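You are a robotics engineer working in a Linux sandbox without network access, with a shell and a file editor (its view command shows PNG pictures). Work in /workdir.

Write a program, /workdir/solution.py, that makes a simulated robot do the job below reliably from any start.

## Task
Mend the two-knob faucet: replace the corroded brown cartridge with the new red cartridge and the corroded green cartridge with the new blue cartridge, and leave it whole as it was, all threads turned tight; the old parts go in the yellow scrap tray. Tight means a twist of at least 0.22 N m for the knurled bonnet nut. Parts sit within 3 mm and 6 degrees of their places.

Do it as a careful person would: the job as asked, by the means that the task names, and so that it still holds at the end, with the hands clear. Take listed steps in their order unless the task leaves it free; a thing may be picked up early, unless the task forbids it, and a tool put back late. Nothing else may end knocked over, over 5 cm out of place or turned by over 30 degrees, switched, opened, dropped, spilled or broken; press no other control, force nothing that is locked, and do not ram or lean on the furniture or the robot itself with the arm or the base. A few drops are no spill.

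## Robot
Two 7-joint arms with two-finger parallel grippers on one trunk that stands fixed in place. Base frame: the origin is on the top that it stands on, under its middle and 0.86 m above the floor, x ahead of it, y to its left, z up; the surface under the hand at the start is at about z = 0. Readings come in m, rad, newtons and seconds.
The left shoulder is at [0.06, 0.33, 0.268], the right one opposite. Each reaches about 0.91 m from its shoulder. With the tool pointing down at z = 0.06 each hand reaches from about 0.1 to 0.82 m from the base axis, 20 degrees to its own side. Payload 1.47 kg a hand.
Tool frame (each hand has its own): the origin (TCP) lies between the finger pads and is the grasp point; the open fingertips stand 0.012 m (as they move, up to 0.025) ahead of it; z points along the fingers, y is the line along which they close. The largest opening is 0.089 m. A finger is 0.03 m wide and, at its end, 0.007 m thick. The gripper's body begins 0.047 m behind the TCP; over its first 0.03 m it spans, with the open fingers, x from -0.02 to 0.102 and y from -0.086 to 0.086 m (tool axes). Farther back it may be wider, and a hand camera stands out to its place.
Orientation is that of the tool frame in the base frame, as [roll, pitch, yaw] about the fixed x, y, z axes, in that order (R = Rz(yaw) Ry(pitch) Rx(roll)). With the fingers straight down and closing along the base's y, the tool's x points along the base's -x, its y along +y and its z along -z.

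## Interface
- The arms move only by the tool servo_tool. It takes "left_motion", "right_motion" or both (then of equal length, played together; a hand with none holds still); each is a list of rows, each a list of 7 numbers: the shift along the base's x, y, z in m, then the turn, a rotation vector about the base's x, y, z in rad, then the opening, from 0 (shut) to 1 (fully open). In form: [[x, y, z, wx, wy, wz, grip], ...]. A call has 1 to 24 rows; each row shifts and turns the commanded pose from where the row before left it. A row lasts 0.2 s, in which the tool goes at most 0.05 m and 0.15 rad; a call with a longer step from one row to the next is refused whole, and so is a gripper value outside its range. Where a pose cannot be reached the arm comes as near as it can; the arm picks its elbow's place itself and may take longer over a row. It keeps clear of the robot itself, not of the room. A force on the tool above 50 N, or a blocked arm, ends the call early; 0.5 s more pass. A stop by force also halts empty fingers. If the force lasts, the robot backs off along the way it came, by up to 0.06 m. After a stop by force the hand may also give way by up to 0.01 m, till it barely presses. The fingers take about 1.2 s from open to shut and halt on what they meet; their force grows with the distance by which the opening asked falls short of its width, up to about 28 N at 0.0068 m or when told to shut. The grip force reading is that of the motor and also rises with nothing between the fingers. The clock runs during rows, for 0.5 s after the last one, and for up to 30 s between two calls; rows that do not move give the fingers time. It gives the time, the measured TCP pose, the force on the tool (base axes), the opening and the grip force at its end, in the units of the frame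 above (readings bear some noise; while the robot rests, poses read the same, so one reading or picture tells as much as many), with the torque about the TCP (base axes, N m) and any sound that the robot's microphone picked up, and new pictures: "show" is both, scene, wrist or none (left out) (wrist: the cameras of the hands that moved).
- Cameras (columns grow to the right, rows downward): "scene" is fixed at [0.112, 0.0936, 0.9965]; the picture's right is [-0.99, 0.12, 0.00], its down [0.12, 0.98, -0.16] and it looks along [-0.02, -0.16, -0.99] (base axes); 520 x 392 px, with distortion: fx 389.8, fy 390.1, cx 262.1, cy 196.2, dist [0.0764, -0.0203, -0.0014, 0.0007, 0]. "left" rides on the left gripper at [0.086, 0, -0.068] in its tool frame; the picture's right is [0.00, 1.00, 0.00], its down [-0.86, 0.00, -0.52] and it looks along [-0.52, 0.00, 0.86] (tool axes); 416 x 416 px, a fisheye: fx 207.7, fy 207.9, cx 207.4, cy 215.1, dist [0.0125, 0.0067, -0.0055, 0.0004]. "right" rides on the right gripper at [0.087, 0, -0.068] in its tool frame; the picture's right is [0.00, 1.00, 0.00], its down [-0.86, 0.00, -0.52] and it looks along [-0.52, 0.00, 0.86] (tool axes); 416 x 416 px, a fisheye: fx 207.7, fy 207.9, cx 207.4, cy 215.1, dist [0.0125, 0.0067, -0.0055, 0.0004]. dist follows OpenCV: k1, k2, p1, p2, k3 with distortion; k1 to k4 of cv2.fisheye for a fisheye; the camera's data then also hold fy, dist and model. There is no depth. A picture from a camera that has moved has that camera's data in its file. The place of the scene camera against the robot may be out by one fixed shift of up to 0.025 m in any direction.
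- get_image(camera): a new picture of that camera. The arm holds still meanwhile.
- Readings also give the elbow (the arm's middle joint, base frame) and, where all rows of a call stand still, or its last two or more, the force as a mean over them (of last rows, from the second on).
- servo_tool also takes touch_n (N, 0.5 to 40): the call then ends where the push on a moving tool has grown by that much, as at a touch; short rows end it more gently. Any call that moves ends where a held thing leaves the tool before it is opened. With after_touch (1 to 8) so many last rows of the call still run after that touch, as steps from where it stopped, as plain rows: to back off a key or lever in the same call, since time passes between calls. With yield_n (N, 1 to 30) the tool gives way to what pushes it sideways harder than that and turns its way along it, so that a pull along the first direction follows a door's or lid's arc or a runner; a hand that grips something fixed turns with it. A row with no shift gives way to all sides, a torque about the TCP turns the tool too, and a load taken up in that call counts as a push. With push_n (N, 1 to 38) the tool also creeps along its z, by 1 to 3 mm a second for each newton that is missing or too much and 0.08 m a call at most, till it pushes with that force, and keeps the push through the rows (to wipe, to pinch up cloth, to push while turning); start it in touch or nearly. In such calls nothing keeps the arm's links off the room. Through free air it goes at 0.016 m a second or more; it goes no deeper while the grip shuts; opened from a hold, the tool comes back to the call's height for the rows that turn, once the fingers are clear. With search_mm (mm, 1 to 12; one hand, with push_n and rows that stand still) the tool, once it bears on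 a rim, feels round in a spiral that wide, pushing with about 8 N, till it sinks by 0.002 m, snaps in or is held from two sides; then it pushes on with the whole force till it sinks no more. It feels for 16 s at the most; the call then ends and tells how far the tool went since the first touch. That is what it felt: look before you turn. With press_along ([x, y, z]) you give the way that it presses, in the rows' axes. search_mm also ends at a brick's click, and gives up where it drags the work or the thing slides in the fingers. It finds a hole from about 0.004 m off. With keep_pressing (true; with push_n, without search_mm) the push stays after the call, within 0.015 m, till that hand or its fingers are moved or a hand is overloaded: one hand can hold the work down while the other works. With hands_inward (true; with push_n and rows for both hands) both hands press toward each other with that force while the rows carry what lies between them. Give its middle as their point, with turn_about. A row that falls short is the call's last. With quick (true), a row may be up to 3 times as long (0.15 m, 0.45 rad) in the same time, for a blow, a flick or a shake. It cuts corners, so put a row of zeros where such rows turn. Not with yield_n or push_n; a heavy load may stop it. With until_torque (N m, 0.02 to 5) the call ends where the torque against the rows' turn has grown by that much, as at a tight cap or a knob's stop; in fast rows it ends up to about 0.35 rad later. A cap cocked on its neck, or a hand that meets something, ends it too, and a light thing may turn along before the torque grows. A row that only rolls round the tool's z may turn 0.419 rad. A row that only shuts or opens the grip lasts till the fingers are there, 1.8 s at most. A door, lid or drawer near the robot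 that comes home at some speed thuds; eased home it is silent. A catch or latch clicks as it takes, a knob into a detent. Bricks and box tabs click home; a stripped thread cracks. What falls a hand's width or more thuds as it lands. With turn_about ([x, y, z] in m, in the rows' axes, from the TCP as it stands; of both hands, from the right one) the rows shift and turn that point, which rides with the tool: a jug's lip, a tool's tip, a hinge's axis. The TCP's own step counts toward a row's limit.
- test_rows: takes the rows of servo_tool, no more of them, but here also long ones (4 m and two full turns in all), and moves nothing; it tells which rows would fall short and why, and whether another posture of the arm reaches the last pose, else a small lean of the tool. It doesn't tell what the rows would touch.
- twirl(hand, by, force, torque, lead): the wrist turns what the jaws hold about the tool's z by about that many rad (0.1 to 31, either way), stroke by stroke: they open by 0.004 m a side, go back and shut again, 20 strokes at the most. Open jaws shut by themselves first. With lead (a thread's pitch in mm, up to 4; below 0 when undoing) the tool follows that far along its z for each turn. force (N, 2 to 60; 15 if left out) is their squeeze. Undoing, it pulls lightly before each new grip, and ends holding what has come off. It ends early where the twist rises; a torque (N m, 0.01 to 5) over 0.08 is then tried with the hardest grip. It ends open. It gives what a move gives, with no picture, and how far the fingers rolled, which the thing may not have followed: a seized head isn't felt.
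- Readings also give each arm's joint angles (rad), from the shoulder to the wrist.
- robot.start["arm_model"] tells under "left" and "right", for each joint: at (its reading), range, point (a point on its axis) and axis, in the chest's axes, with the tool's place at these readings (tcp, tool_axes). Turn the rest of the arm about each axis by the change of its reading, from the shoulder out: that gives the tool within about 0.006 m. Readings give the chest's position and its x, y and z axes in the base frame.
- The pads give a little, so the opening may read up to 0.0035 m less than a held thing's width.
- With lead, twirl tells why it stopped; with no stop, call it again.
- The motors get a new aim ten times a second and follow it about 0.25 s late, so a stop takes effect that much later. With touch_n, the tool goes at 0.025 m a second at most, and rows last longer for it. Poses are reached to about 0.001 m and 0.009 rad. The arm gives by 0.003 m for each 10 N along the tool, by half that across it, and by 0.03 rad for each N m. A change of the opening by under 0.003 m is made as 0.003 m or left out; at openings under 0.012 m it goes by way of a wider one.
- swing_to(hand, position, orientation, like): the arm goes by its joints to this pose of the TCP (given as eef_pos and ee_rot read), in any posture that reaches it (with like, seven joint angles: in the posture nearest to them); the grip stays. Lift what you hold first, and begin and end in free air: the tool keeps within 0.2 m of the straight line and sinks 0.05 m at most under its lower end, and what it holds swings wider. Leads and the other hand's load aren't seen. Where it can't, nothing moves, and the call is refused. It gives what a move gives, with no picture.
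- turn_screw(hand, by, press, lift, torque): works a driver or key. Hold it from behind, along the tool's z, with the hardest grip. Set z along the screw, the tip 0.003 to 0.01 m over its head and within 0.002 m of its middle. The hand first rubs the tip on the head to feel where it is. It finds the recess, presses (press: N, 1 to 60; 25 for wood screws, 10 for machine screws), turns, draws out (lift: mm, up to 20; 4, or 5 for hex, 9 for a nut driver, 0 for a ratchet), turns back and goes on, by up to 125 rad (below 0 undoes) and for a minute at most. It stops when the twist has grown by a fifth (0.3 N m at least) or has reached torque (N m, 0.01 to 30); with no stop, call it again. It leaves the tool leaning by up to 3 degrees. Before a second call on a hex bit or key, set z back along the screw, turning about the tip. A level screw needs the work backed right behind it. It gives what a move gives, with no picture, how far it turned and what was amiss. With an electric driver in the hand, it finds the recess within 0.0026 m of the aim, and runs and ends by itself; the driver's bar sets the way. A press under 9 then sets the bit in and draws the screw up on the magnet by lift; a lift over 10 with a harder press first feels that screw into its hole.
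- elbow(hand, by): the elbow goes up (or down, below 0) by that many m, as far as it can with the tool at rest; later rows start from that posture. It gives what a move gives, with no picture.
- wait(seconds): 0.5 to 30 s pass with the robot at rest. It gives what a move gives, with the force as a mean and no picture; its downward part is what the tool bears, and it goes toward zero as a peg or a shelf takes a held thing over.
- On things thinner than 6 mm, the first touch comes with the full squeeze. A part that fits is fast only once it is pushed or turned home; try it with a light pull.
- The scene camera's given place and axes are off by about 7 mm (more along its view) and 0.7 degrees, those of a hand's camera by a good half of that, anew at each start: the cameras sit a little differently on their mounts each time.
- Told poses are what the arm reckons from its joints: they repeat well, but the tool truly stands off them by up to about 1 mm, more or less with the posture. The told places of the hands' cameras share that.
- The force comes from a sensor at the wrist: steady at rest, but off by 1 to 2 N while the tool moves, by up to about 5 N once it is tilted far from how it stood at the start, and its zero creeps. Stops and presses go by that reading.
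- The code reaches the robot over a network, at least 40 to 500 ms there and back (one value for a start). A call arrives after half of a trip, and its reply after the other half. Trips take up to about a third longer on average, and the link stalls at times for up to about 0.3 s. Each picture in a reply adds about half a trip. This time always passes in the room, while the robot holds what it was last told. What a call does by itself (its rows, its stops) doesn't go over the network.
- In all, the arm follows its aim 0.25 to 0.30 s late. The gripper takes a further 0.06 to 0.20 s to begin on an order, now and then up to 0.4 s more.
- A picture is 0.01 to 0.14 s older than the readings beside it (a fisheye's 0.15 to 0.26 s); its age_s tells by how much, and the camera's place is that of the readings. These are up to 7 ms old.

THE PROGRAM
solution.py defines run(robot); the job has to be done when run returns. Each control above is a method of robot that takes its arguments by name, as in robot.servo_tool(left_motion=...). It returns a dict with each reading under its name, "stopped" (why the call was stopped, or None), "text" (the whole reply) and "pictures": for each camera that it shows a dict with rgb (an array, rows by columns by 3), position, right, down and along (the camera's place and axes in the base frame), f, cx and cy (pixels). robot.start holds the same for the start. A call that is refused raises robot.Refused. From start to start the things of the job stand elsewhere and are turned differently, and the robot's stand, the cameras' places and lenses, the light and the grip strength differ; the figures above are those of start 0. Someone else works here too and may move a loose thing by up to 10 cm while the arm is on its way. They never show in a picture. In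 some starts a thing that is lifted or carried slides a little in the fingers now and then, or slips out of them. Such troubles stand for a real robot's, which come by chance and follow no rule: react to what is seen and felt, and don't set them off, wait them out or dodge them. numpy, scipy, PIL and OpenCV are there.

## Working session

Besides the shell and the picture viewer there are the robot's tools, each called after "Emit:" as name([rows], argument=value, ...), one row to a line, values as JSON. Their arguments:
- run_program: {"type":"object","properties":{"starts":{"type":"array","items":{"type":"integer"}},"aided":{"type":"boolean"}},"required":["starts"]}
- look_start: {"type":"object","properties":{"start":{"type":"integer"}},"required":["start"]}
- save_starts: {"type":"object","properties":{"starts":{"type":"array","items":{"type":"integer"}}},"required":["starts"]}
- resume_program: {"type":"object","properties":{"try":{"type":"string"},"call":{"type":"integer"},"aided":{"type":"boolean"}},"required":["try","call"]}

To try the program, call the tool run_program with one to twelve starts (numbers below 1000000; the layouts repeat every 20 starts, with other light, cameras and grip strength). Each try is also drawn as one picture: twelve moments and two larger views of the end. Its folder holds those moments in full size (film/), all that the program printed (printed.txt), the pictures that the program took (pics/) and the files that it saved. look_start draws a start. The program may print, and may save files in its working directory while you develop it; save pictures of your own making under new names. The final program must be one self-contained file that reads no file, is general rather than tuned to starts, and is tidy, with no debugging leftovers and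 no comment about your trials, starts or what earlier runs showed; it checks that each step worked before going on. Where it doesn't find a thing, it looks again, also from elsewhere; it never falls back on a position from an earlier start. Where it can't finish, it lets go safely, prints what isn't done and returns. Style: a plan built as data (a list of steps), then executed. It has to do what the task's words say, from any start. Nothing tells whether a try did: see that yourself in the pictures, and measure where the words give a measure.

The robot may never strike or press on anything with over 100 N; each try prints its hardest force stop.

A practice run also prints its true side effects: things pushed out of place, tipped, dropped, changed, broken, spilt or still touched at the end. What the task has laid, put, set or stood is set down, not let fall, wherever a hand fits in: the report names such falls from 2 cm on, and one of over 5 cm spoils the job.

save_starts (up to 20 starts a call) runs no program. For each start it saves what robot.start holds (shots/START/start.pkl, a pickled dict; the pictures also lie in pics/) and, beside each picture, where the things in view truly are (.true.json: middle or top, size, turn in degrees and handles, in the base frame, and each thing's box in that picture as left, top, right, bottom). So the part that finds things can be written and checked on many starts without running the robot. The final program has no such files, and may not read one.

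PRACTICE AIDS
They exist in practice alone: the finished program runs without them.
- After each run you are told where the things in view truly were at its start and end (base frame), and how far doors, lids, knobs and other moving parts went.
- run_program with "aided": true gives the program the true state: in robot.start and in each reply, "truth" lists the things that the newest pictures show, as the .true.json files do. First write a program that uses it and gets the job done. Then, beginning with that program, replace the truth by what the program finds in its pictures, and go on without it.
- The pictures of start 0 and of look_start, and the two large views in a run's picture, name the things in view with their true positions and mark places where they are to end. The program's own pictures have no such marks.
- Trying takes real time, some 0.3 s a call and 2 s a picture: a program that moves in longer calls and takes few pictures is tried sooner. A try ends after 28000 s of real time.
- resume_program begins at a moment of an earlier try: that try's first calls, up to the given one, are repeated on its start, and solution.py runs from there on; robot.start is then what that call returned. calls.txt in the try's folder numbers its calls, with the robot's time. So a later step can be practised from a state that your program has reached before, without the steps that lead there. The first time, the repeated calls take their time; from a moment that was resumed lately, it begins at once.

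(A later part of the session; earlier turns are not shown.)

```bash
cd /workdir && wc -l src/*.py && cat dev/build.sh && cat src/1_core.py src/2_view.py src/3_things.py
```

```text
  344 src/1_core.py
  195 src/2_view.py
  153 src/3_things.py
  247 src/4_motion.py
  289 src/5_find.py
  281 src/6_handle.py
  325 src/7_job.py
 1834 total
#!/bin/bash
# build.sh final | build.sh [python assignments...]
cd /workdir
if [ "$1" = final ]; then cat src/[1-7]_*.py > solution.py; else (cat src/[1-7]_*.py dev/layer.py; for a in "$@"; do echo "$a"; done) > solution.py; fi
python3 -m py_compile solution.py && python3 -m pyflakes solution.py 2>/dev/null; wc -l solution.py
"""Mend a two-knob faucet: swap both cartridges and put everything back together."""
import heapq
import math
from collections import namedtuple
from contextlib import suppress

import cv2
import numpy as np
from scipy.ndimage import gaussian_filter, map_coordinates
from scipy.optimize import least_squares, minimize
from scipy.spatial.transform import Rotation

FULL_GAP = 0.0887
STIFFNESS = 2400        # N for each m that the arm gives across the tool
AHEAD, LEFT, UP = np.eye(3)
DOWN = np.diag([-1.0, 1.0, -1.0])       # fingers down, closing along y, camera towards the robot


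class Trouble(Exception):
    """A step did not work."""


class NoWay(Trouble):
    """No hand can get to a pose."""


class Bump(Trouble):
    """A hand or its load has met something where nothing was known to be."""


class Stuck(Trouble):
    """A part does not come off its seat."""


# ---------------------------------------------------------------- geometry

def vec(*values):
    return np.array(values, float)


def unit(v):
    return np.asarray(v, float) / np.linalg.norm(v)


def turn(axis, angle):
    """The rotation matrix about a unit axis."""
    x, y, z = axis
    k = np.array([[0, -z, y], [z, 0, -x], [-y, x, 0]], float)
    return np.eye(3) + math.sin(angle) * k + (1 - math.cos(angle)) * (k @ k)


def rotvec(matrix):
    return Rotation.from_matrix(matrix).as_rotvec()


def spun(vector):
    return Rotation.from_rotvec(vector).as_matrix()


def angle_between(one, other):
    return math.acos(np.clip((np.trace(one @ other.T) - 1) / 2, -1, 1))


def down(yaw):
    """Fingers straight down, turned by yaw about the vertical."""
    return turn(UP, yaw) @ DOWN


def levelled(rot):
    """The fingers-down axes nearest to these."""
    return down(math.atan2(-rot[0, 1], rot[1, 1]))


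def around(count):
    return np.linspace(-math.pi, math.pi, count, endpoint=False)


def at_height(point, z):
    return vec(point[0], point[1], z)


def apart(one, other):
    """The level distance between two points."""
    return math.hypot(one[0] - other[0], one[1] - other[1])


class Pose(namedtuple("Pose", "pos rot")):
    """A place and axes."""

    def __call__(self, points):
        return np.asarray(points, float) @ self.rot.T + self.pos

    def __matmul__(self, other):
        return Pose(self(other.pos), self.rot @ other.rot)

    def inverse(self):
        return Pose(-self.pos @ self.rot, self.rot.T)

    def raised(self, by):
        return Pose(self.pos + by * UP, self.rot)

    @property
    def tilt(self):
        return math.acos(np.clip(self.rot[2, 2], -1, 1))

    @property
    def yaw(self):
        return math.atan2(self.rot[1, 0], self.rot[0, 0])


def upright(pos, yaw=0.0):
    return Pose(np.array(pos, float), turn(UP, yaw))


def drum(radius, low, high, x=0.0, y=0.0):
    """Points on the rims of an upright cylinder."""
    return np.array([(x + radius * math.cos(a), y + radius * math.sin(a), z) for z in {low, high} for a in around(20)])


def block(*spans, pitch=0.015):
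    """A lattice of points that fills a box, given by its spans along x, y and z."""
    steps = [np.linspace(low, high, math.ceil(abs(high - low) / pitch) + 1) for low, high in spans]
    return np.stack(np.meshgrid(*steps), -1).reshape(-1, 3)


# ---------------------------------------------------------------- kinematics

class Chain:
    """Forward and inverse kinematics of one arm."""

    def __init__(self, model, chest):
        self.at = np.array(model["at"])
        self.low, self.high = np.array(model["range"]).T
        self.points = np.array(model["point"]) + chest
        self.axes = np.array([unit(a) for a in model["axis"]])
        self.tcp = np.array(model["tcp"]) + chest
        self.rot = Rotation.from_matrix(np.array(model["tool_axes"]).T).as_matrix()

    def forward(self, q):
        """The tool's pose, and each joint's point and axis."""
        rot, shift = np.eye(3), np.zeros(3)
        points, axes = np.empty((7, 3)), np.empty((7, 3))
        for i in range(7):
            points[i], axes[i] = rot @ self.points[i] + shift, rot @ self.axes[i]
            step = turn(axes[i], q[i] - self.at[i])
            rot, shift = step @ rot, step @ (shift - points[i]) + points[i]
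        return Pose(rot @ self.tcp + shift, rot @ self.rot), points, axes

    def solve(self, pose, q, rounds):
        """Joint angles near q that give this pose, or None."""
        for _ in range(rounds):
            now, points, axes = self.forward(q)
            error = np.concatenate([pose.pos - now.pos, 0.25 * rotvec(pose.rot @ now.rot.T)])
            size = np.linalg.norm(error)
            if size < 1e-3:
                return q
            jac = np.vstack([np.cross(axes, now.pos - points).T, 0.25 * axes.T])
            step = jac.T @ np.linalg.solve(jac @ jac.T + 2e-4 * np.eye(6), error * min(1.0, 0.12 / size))
            q = np.clip(q + step, self.low + 0.04, self.high - 0.04)
        return None

    def margin(self, q):
        """How far the joints are from their stops."""
        return float(np.min(np.minimum(q - self.low, self.high - q)))

    def posture(self, pose):
        """The plain elbow-up posture for a pose, or None."""
        wrist = pose((0, 0, -0.25)) - self.points[0]
        q = vec(math.atan2(wrist[1], wrist[0]) * self.axes[0][2], -0.3, 0, 2.1, 0, 1.3, 0)
        now, _, axes = self.forward(q)
        twist = Rotation.from_matrix(pose.rot @ now.rot.T).as_quat()
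        q[6] = (2 * math.atan2(twist[:3] @ axes[6], twist[3]) + math.pi) % math.tau - math.pi
        return self.solve(pose, np.clip(q, self.low + 0.05, self.high - 0.05), rounds=30)


# ---------------------------------------------------------------- the arms

def tip_reach(gap):
    """How far the fingertips stand ahead of the TCP at this opening."""
    return math.sqrt(0.055 ** 2 - (gap / 2 - 0.009) ** 2) - 0.030


HOUSING = np.vstack([block((-0.02, 0.02), (-0.04, 0.04), (-0.047, -0.047)),
                     block((-0.0375, 0.0375), (-0.05, 0.05), (-0.18, -0.062)),
                     block((-0.055, 0.055), (-0.055, 0.055), (-0.31, -0.18), pitch=0.03),
                     block((0.05, 0.102), (-0.016, 0.016), (-0.1, -0.05))])


def hand_points(gap):
    """Points that fill the hand at this opening, in the tool's axes."""
    widths = ((0.0, 0.007), (0.015, 0.008), (0.03, 0.014), (0.045, 0.028), (0.06, 0.042))
    fingers = [block((-0.015, 0.015), (side * gap / 2, side * (gap / 2 + width)), [tip_reach(gap) - back] * 2)
               for side in (-1, 1) for back, width in widths]
    return np.vstack([HOUSING, *fingers])


class Arm:
    """One arm: its readings, the pose that it was last told, and its moves."""

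    def __init__(self, robot, readings, side):
        self.robot, self.readings, self.side = robot, readings, side
        self.sign = 1 if side == "left" else -1
        self.chain = Chain(readings["arm_model"][side], np.array(readings["chest position"]))
        self.sag = 0.0          # how much lower the fingertips truly are than the readings say
        self.tare = np.zeros(3)
        self.dead_ends = []     # places that the hand did not get through to
        self.aim, self.asked_gap = self.pose, min(self.gap, FULL_GAP)
        self.camera_error, self.camera_gains = np.zeros(6), np.ones(3)
        self.load = self.load_pose = self.load_gap = None
        self.resting = False

    pos = property(lambda self: self.readings[self.side + "_eef_pos"] - self.sag * UP)
    rot = property(lambda self: Rotation.from_euler("xyz", self.readings[self.side + "_ee_rot"]).as_matrix())
    pose = property(lambda self: Pose(self.pos, self.rot))
    force = property(lambda self: self.readings[self.side + "_wrist_force"] - self.tare)
    torque = property(lambda self: np.array(self.readings[self.side + "_ft_torque"]))
    gap = property(lambda self: self.readings[self.side + "_finger_gap"])
    joints = property(lambda self: np.array(self.readings[self.side + "_joint angles"]))

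    def call(self, control, **arguments):
        reply = getattr(self.robot, control)(**arguments)
        self.readings.update(reply)
        return reply

    def play(self, rows, **options):
        """Run rows of shifts and turns; keep track of the pose that they ask for; stop where the robot does."""
        self.resting = False
        for first in range(0, len(rows), 24):
            part = [[*map(float, row), self.asked_gap / FULL_GAP] for row in rows[first:first + 24]]
            reply = self.call("servo_tool", **{self.side + "_motion": part}, **options)
            ended = reply["stopped"] or "out of reach" in reply["text"]
            for row in np.array(part):
                self.aim = Pose(self.aim.pos + row[:3], spun(row[3:6]) @ self.aim.rot)
            astray = np.linalg.norm(self.pos - self.aim.pos) > 0.006 and np.linalg.norm(self.force) < 3
            if ended or astray or "yield_n" in options or "push_n" in options:
                self.aim = self.pose
            if ended:
                break
        return reply

    def steps_to(self, poses):
        """The shifts and turns that lead from the pose last told through these."""
        return [np.concatenate([goal.pos - last.pos, rotvec(goal.rot @ last.rot.T)])
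                for last, goal in zip([self.aim, *poses], poses)]

    def path(self, poses, step=0.045, **options):
        """Go in straight lines through these poses."""
        rows = []
        for leg in self.steps_to(poses):
            count = max(1, math.ceil(np.linalg.norm(leg[:3]) / step), math.ceil(np.linalg.norm(leg[3:]) / 0.145))
            rows += [leg / count] * count
        return self.play(rows, **options)

    def move(self, pose, **options):
        return self.path([pose], **options)

    def swing(self, posture):
        """Go by the joints to a posture, in legs so short that each is taken the direct way."""
        self.resting, legs = False, 1 + int(np.abs(posture - self.joints)[:6].max())
        for joints in np.linspace(self.joints, posture, legs + 1)[1:]:
            pose = self.chain.forward(joints)[0]
            reply = self.call("swing_to", hand=self.side, position=pose.pos.tolist(), like=joints.tolist(),
                              orientation=Rotation.from_matrix(pose.rot).as_euler("xyz").tolist())
            self.aim = self.pose
            if reply["stopped"]:
                break
        return reply

    def rise(self, by, **options):
        return self.move(self.aim.raised(by), **options)

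    def trim(self):
        """In free air, make up for what the tool stands off the pose that it was told, and zero the force."""
        aim = self.aim
        for _ in range(2):
            off = np.concatenate([aim.pos - self.pos, rotvec(aim.rot @ self.rot.T)])
            if np.linalg.norm(off[:3]) > 0.0005 or np.linalg.norm(off[3:]) > 0.008:
                self.play([0.8 * off])
        self.aim, self.tare = aim, self.tare + self.force

    def roll(self, angle, rise=0.0, **options):
        """Turn about the vertical with the fingers pointing down."""
        count = max(1, math.ceil(abs(angle) / 0.4))
        return self.play([vec(0, 0, rise, 0, 0, angle) / count] * count, **options)

    def wind_back(self, way):
        """Roll the wrist to where a stroke in this direction has the most room."""
        self.roll(-2.7 * way - self.sign * self.joints[6])

    def stay(self, rows, **options):
        return self.play(np.zeros((rows, 6)), **options)

    def jaws(self, gap, **options):
        self.asked_gap = gap
        return self.stay(1, **options)

    def prepare_jaws(self, gap):
        """Narrow the opening at once, or widen it during the next move."""
        self.asked_gap = gap
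        if gap < self.gap - 0.003:
            self.stay(1)

    def slide(self, by, most, axis=None):
        """Go up or down till there or till the force reaches a limit, and ease off; give what the robot told.

        The arm turns a load along the tool into one across it, which would cock a part in its bore.
        So it goes in short steps, and at each it both gives way to the sides and steers back towards the axis.
        """
        goal, axis, told = self.pos[2] + by, self.pos if axis is None else axis, ""
        for _ in range(60):
            resistance = -np.sign(by) * self.force[2]
            if resistance > most or (goal - self.pos[2]) * by <= 0:
                break
            across = self.force / STIFFNESS + 0.6 * (axis - self.pos)
            step = math.copysign(0.0025 if resistance < 25 else 0.0012, by)
            told += self.play([vec(*across[:2], step, 0, 0, 0)])["text"]
        if np.linalg.norm(self.force) > 3:
            self.move(self.pose, step=0.004)
        return told

    def bear_down(self, force):
        """Go on down from a touch till the hand presses with this force, and stay so."""
        for _ in range(8):
            if self.force[2] < force:
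                self.rise(-0.0015)

    def body(self):
        """Points that fill the hand and its load, in the tool's axes."""
        hand = hand_points(max(self.gap, self.asked_gap))
        return np.vstack([hand, self.load_pose(self.load.points)]) if self.load else hand

    def can_pass(self, poses):
        """Ask the robot whether these poses are in reach, one after the other."""
        rows = [[*map(float, leg), self.asked_gap / FULL_GAP] for leg in self.steps_to(poses)]
        try:
            return "fall short" not in self.robot.test_rows(**{self.side + "_motion": rows})["text"]
        except self.robot.Refused:
            return False

    def view(self):
        """A picture from the hand's camera, once the hand is still."""
        self.call("wait", seconds=0.5)
        picture = self.call("get_image", camera=self.side)["pictures"][self.side]
        return View(picture, self.rot, self.camera_error, self.camera_gains)


# ---------------------------------------------------------------- pictures

def ramp(value, middle, width):
    return np.clip((value - middle) / width, -1, 1)


# From -1 (not at all) to 1 (fully), given red, green and blue as shares of the brightest of them,
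# and the pixel's brightness as a share of that of its surroundings.
COLOURS = {
    "red": lambda r, g, b, lit: ramp(r - g - abs(g - b), 0.3, 0.2),
    "blue": lambda r, g, b, lit: ramp(b - np.maximum(r, g), 0.17, 0.2),
    "white": lambda r, g, b, lit: ramp(np.minimum(np.minimum(r, g), b), 0.62, 0.15).clip(-0.4),
    "stem": lambda r, g, b, lit: np.minimum(ramp(b, 0.3, -0.1), ramp(g, 0.4, 0.1)).clip(-0.4),
< truncated lines 374-424 >
...s[..., 0]]

    def shade(self, colour):
        """How much each pixel has of a colour."""
        if colour not in self.maps:
            rgb = (self.picture["rgb"] * self.gains).astype(np.float32)
            bright = rgb.max(2)
            lit = bright / (cv2.morphologyEx(bright, cv2.MORPH_CLOSE, np.ones((35, 35), np.uint8)) + 10)
            trust = 1 if colour == "dark" else np.clip((bright - 22) / 25, 0, 1)
            self.maps[colour] = trust * COLOURS[colour](*np.moveaxis(rgb, 2, 0) / (bright + 10), lit)
        return self.maps[colour]

    def blank(self, colour, points):
        """Let a colour count for nothing within the outline of these points."""
        cv2.fillConvexPoly(self.shade(colour), cv2.convexHull(np.round(self.project(points)).astype(np.int32)), 0)

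    def has(self, colour, point, reach):
        """Whether a colour shows within this reach of a point."""
        return self.sample(self.shade(colour), point + reach * block(*[(-0.015, 0.015)] * 3) / 0.015).max() > 0.2

    def blobs(self, colour):
        """The middles and areas of the patches of a colour."""
        _, _, stats, middles = cv2.connectedComponentsWithStats((self.shade(colour) > 0.2).astype(np.uint8))
        return [(middle, area) for middle, area in zip(middles[1:], stats[1:, cv2.CC_STAT_AREA]) if area >= 6]

    def match(self, marks, pose):
        """Paint the marks at a pose, near ones first; give the pixels that bear them out, and all their pixels."""
        free = np.ones(self.size[::-1], np.float32)
        score = area = 0.0
        eye = pose.inverse()(self.origin)
        for mark in sorted(marks, key=lambda m: (m.weight < 0, m.ground, np.linalg.norm(m.points.mean(0) - eye))):
            hull = cv2.convexHull(self.project(pose(mark.points)).astype(np.float32))[:, 0]
            left, top = np.maximum(hull.min(0), 0).astype(int)
            right, bottom = np.minimum(hull.max(0) + 2, self.size).astype(int)
            if len(hull) < 3 or right <= left or bottom <= top:
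                continue
            edges = np.roll(hull, -1, 0) - hull
            edges /= np.hypot(*edges.T)[:, None] + 1e-9
            across = edges[:, 1:] * (hull[:, :1] - np.arange(left, right, dtype=np.float32))
            along = edges[:, :1] * (np.arange(top, bottom, dtype=np.float32) - hull[:, 1:])
            window = np.s_[top:bottom, left:right]
            painted = np.clip((across[:, None] + along[:, :, None]).min(0) + 0.5, 0, 1) * free[window]
            free[window] -= painted
            if mark.weight:
                shade = self.shade(mark.colour)[window]
                score += mark.weight * float((painted * (shade if mark.weight > 0 else np.maximum(shade, 0))).sum())
                area += max(mark.weight, 0) * float(painted.sum())
        return score, area

    def quality(self, marks, pose):
        """How well the picture bears out the marks at a pose, from -1 to 1."""
        score, area = self.match(marks, pose)
        return score / (area + 4)


def score(views, marks, pose):
    return sum(view.match(marks, pose)[0] for view in views)


def refine(merit, pose, pivot, shifts, turns):
    """The pose near this one, shifted along and turned about the given axes, that has the most merit."""
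    shifts, turns = np.reshape(shifts, (-1, 3)), np.reshape(turns, (-1, 3))

    def moved(x):
        spin = spun(0.06 * x[len(shifts):] @ turns)
        return Pose(pivot + spin @ (pose.pos - pivot) + 0.002 * x[:len(shifts)] @ shifts, spin @ pose.rot)

    count = len(shifts) + len(turns)
    best = minimize(lambda x: -merit(moved(x)), np.zeros(count), method="Nelder-Mead",
                    options={"initial_simplex": np.vstack([np.zeros(count), np.eye(count)]),
                             "xatol": 0.03, "fatol": 0.1, "maxfev": 60 * count})
    return moved(best.x)


def fit(views, marks, pose, shifts=(AHEAD, LEFT), turns=()):
    """The pose near this one at which the views bear out the marks best."""
    pivot = pose(np.vstack([mark.points for mark in marks]).mean(0))
    return refine(lambda pose: score(views, marks, pose), pose, pivot, shifts, turns)


class Edges:
    """The level edges round a place on which several views agree; they show a thing that mirrors its surroundings.

    The way an edge runs is kept as a complex number with twice its angle. Outlines are pairs of points.
    """
    CELL, SIZE = vec(0.002, 0.002, 0.004), np.array([220, 220, 40])

    def __init__(self, views, middle):
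        self.corner = at_height(middle - self.CELL * self.SIZE / 2, 0)
        grid = self.corner + self.CELL * np.moveaxis(np.indices(self.SIZE), 0, -1)
        total, count = np.zeros(self.SIZE, np.complex64), np.zeros(self.SIZE, np.float32)
        for view in views:
            image = np.log(view.picture["rgb"].astype(np.float32) + 20)
            pixels, shown = view.project(grid).astype(np.float32), view.shows(grid)
            for k in range(self.SIZE[2]):
                level = cv2.remap(image, pixels[:, :, k], None, cv2.INTER_LINEAR)
                slope = cv2.Sobel(level, -1, 0, 1) + 1j * cv2.Sobel(level, -1, 1, 0)
                total[:, :, k] -= shown[:, :, k] * (slope ** 2).sum(2) / ((abs(slope) ** 2).sum(2) + 0.75)
            count += shown
        self.sharp = total / np.maximum(count, 2)
        self.soft = gaussian_filter(self.sharp, (1.5, 1.5, 0.7))

    @staticmethod
    def runs(outline):
        return np.angle((outline[:, 1] - outline[:, 0]) @ (1, 1j, 0))

    def agreement(self, outline, field):
        """How well a field of edges bears out an outline, from -1 to 1."""
        found = map_coordinates(field, ((outline.mean(1) - self.corner) / self.CELL).T, order=1)
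        return float((found * np.exp(-2j * self.runs(outline))).real.mean())

    def search(self, outline, stances, count):
        """The best fits of an outline, begun from wherever one of these stances can be shifted onto edges."""
        pad, size = np.array([30, 30, 4]), (*self.SIZE[:2] // 2, 9)
        coarse = np.pad(self.soft[::2, ::2, ::2], pad[:, None])
        ways = [(coarse * np.exp(-1j * math.tau * way / 12)).real.astype(np.float32) for way in range(12)]
        best, which = np.full(size, -np.inf), np.zeros(size, int)
        for index, stance in enumerate(stances):
            cells = np.round(stance(outline).mean(1) / (2 * self.CELL)).astype(int) + pad
            votes = sum(ways[round(run / math.pi * 12) % 12][x:x + size[0], y:y + size[1], z:z + size[2]]
                        for run, (x, y, z) in zip(self.runs(stance(outline)), cells))
            which, best = np.where(votes > best, index, which), np.maximum(votes, best)
        for _ in range(count):
            x, y, z = np.unravel_index(best.argmax(), size)
            best[max(0, x - 3):x + 4, max(0, y - 3):y + 4] = -np.inf
            pose = upright(self.corner + 2 * self.CELL * (x, y, z)) @ stances[which[x, y, z]]
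            for field in (self.soft, self.sharp):
                pose = refine(lambda pose: 100 * self.agreement(pose(outline), field), pose,
                              pose(outline).mean((0, 1)), np.eye(3), np.eye(3))
            yield pose


# ---------------------------------------------------------------- the things and their measures

VALVE = 0.051           # from the faucet's middle to each valve; the red side is +y, the spout points to -x
CAP = 0.011             # the radius of a knob's coloured cap
BOARD_TOP = 0.012
TRAY_FLOOR = 0.004
TALLEST = 0.13          # no loose part reaches this high
BOARD_TINT = 1.418, 0.553       # the board's red and blue against its green, in white light
SIDES = {"red": 1, "blue": -1}
SPOUT = (-0.005, 0.077), (-0.027, 0.093), (-0.058, 0.093), (-0.081, 0.075)     # x and z of its bends, on the cover

# solids and marks are given from the foot; seat: the foot's height when fitted; grip: the TCP's place;
# width: what the jaws read when they hold it; opening: how far they open for it.
Kind = namedtuple("Kind", "name solids marks seat grip width opening")


def disc(radius, z, x=0.0, y=0.0):
    return drum(radius, z, z, x, y)


def knob(colour):
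    body = drum(0.0205, 0, 0.032)
    marks = [Mark(disc(CAP, 0.032), colour, 1), Mark(drum(0.0165, 0, 0.031), "chrome", 0.25),
             Mark(disc(0.006, 0), "dark", 0.3), Mark(drum(0.026, -0.005, 0.037), "chrome", -0.12)]
    return Kind("knob", [body], marks, 0.09, vec(0, 0, 0.028), 0.0405, 0.056)


def cartridge(colour, corroded):
    collar, body, stem = drum(0.0074, 0.027, 0.041), drum(0.0103, 0, 0.027), drum(0.0038, 0.041, 0.06)
    if corroded:
        marks = [Mark(np.vstack([collar, drum(0.0103, 0.019, 0.027)]), colour, 1), Mark(drum(0.0103, 0, 0.005), colour, 0.5),
                 Mark(drum(0.0103, 0.007, 0.018), "white", 0.4), Mark(stem, "stem", 0.3)]
    else:
        marks = [Mark(collar, colour, 1), Mark(body, "white", 0.15), Mark(stem, "stem", 0.4)]
    marks.append(Mark(drum(0.016, 0.015, 0.05), colour, -0.5))
    return Kind("cartridge", [collar, body, stem], marks, 0.0515, vec(0, 0, 0.0555), 0.0148, 0.031)


def nut():
    body = drum(0.018, 0, 0.0162)
    marks = [Mark(body, "brass", 1, ground=True), Mark(disc(0.008, 0.0162), "brass", 0),
             Mark(drum(0.024, -0.004, 0.02), "brass", -1)]
    return Kind("nut", [body], marks, 0.0655, vec(0, 0, 0.027), 0.0365, 0.052)


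def plate(margin):
    return np.vstack([disc(0.0275 + margin, 0.045, 0, side * VALVE) for side in (1, -1)])


def spout(margin):
    joints = [drum(0.0098 + margin, z - 0.005, z + 0.005, x) for x, z in SPOUT]
    return [np.vstack(pair) for pair in zip(joints, joints[1:])]


def cover():
    solids = [block((-0.0275, 0.0275), (-0.078, 0.078), (0, 0.045)),
              block((-0.096, 0.012), (-0.011, 0.011), (0.055, 0.104))]
    marks = [Mark(plate(0), "metal", 0.2, ground=True), Mark(drum(0.014, 0.045, 0.06), "metal", 0),
             *(Mark(disc(0.0085, 0.045, 0, side * VALVE), "dark", 1) for side in (1, -1)),
             *(Mark(piece, "metal", 0.3) for piece in spout(0)),
             *(Mark(piece, "metal", -0.2) for piece in (plate(0.012), *spout(0.012)[1:]))]
    return Kind("cover", solids, marks, 0.044, vec(-0.012, 0, 0.091), 0.0207, 0.045)


def chords(*lines, count):
    """Lines through points, each cut into so many pairs of points at even steps."""
    pairs = []
    for line in map(np.array, lines):
        lengths = np.cumsum([0, *np.linalg.norm(np.diff(line, axis=0), axis=1)])
        points = np.transpose([np.interp(np.linspace(0, lengths[-1], count + 1), lengths, axis) for axis in line.T])
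        pairs += zip(points, points[1:])
    return np.array(pairs)


def cover_outlines():
    """The edges of the cover's top, of its holes, and of the spout's flanks."""
    rim, holes = disc(0.0275, 0.045), [disc(0.0085, 0.045, 0, side * VALVE) for side in (1, -1)]
    rim = [*rim[:11] - VALVE * LEFT, *rim[10:] + VALVE * LEFT, rim[0] + VALVE * LEFT, rim[0] - VALVE * LEFT]
    return [chords(rim, count=30), chords(*([*hole, hole[0]] for hole in holes), count=8),
            chords(*([(x, side * 0.0103, z) for x, z in SPOUT] for side in (1, -1)), count=8)]


def tray():
    box = block((-0.0425, 0.0425), (-0.055, 0.055), (0, 0.022))
    marks = [Mark(box, "yellow", 1), Mark(block((-0.06, 0.06), (-0.072, 0.072), (0, 0)), "yellow", -1)]
    return Kind("tray", [box], marks, None, None, None, None)


# The faucet's body on its pedestal, and the board that carries it and the spares' holder.
BOARD = block((-0.14, 0.06), (-0.27, 0.27), (BOARD_TOP, BOARD_TOP))
LABEL = block((-0.139, -0.074), (-0.108, 0.148), (BOARD_TOP, BOARD_TOP))
FIXTURE = [BOARD, block((-0.036, 0.036), (-0.087, 0.087), (0.045, 0.045)),
           block((-0.006, 0.006), (-VALVE, VALVE), (0.06, 0.06)), disc(0.008, 0.072),
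           disc(0.016, 0.076, 0, VALVE), disc(0.016, 0.076, 0, -VALVE),
           block((-0.132, -0.09), (-0.256, -0.152), (0.027, 0.027))]
PLATE_DOTS = [[Mark(disc(0.004, 0.044, -0.0228, side * VALVE), colour, 1)] for colour, side in SIDES.items()]

# Room that is left to the neighbouring things: low and tall ones behind the board, the wall's shelf, those at each end.
KEEP_OUT = [block((0.1, 0.5), (-0.9, 0.9), (0.045, 0.045)), block((0.145, 0.5), (-0.9, 0.9), (0.19, 0.19)),
            block((0.235, 0.5), (-0.9, 0.9), (1, 1)), block((-0.14, 0.5), (0.29, 0.9), (0.09, 0.09)),
            block((-0.14, 0.5), (-0.9, -0.445), (0.19, 0.19))]
UNSEEN = [block((0, 0.9), (-0.9, 0.9), (0.2, 0.2)), block((0.49, 0.9), (-0.9, 0.9), (1, 1))]
TRUNK = [disc(0.051, 0.085), block((-0.1, 0.05), (-0.032, 0.032), (1, 1)),
         *(disc(radius, z, 0.06, y) for radius, z in ((0.064, 0.015), (0.05, 1)) for y in (0.33, -0.33))]


class Part:
    """A thing of the job; its place is "seat", "bench", "hand", or None when it has to be looked for."""

    def __init__(self, name, kind, side=0, place=None):
        self.name, self.kind, self.side, self.place = name, kind, side, place
        self.pose = None
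        self.views_without = []     # views of the bench from before the part was put on it
        self.balked = None          # the hand that last found no way on with it
        self.misses = 0             # how often in a row the fingers have failed to get hold of it
        self.points = np.vstack(kind.solids)
        self.radius, _, self.height = self.points.max(0)

    lies = property(lambda self: self.pose.tilt > 0.15)
    heading = property(lambda self: math.atan2(self.pose.rot[1, 2], self.pose.rot[0, 2]))


class Relief:
    """The heights of what stands on the table, on a grid."""
    CELL, CORNER, SIZE = 0.0025, vec(-0.3, -0.9), np.array([480, 720])

    def __init__(self, solids):
        self.grids = {0: np.zeros(self.SIZE[::-1], np.float32)}
        for points in sorted(solids, key=lambda points: points[:, 2].max()):
            cv2.fillConvexPoly(self.grids[0], cv2.convexHull(self.cells(points)), float(points[:, 2].max()))

    def cells(self, points):
        return np.clip(np.round((points[..., :2] - self.CORNER) / self.CELL), 0, self.SIZE - 1).astype(np.int32)

    def under(self, points, margin=0.0):
        """The greatest height within a margin of each point."""
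        cells = round(margin / self.CELL)
        if cells not in self.grids:
            kernel = cv2.getStructuringElement(cv2.MORPH_ELLIPSE, (2 * cells + 1,) * 2)
            self.grids[cells] = cv2.dilate(self.grids[0], kernel)
        index = self.cells(points)
        return self.grids[cells][index[..., 1], index[..., 0]]

    def hides(self, point, eye, margin=0.0):
        """Whether something stands within a margin of the line of sight."""
        line = point + np.outer(np.arange(0.012, 0.2, 0.004), unit(eye - point))
        return bool(np.any(line[:, 2] < self.under(line, margin)))

    def room(self, points, margin):
        """How far the points stay above what lies within a margin of them."""
        return float((points[:, 2] - self.under(points, margin)).min())
```

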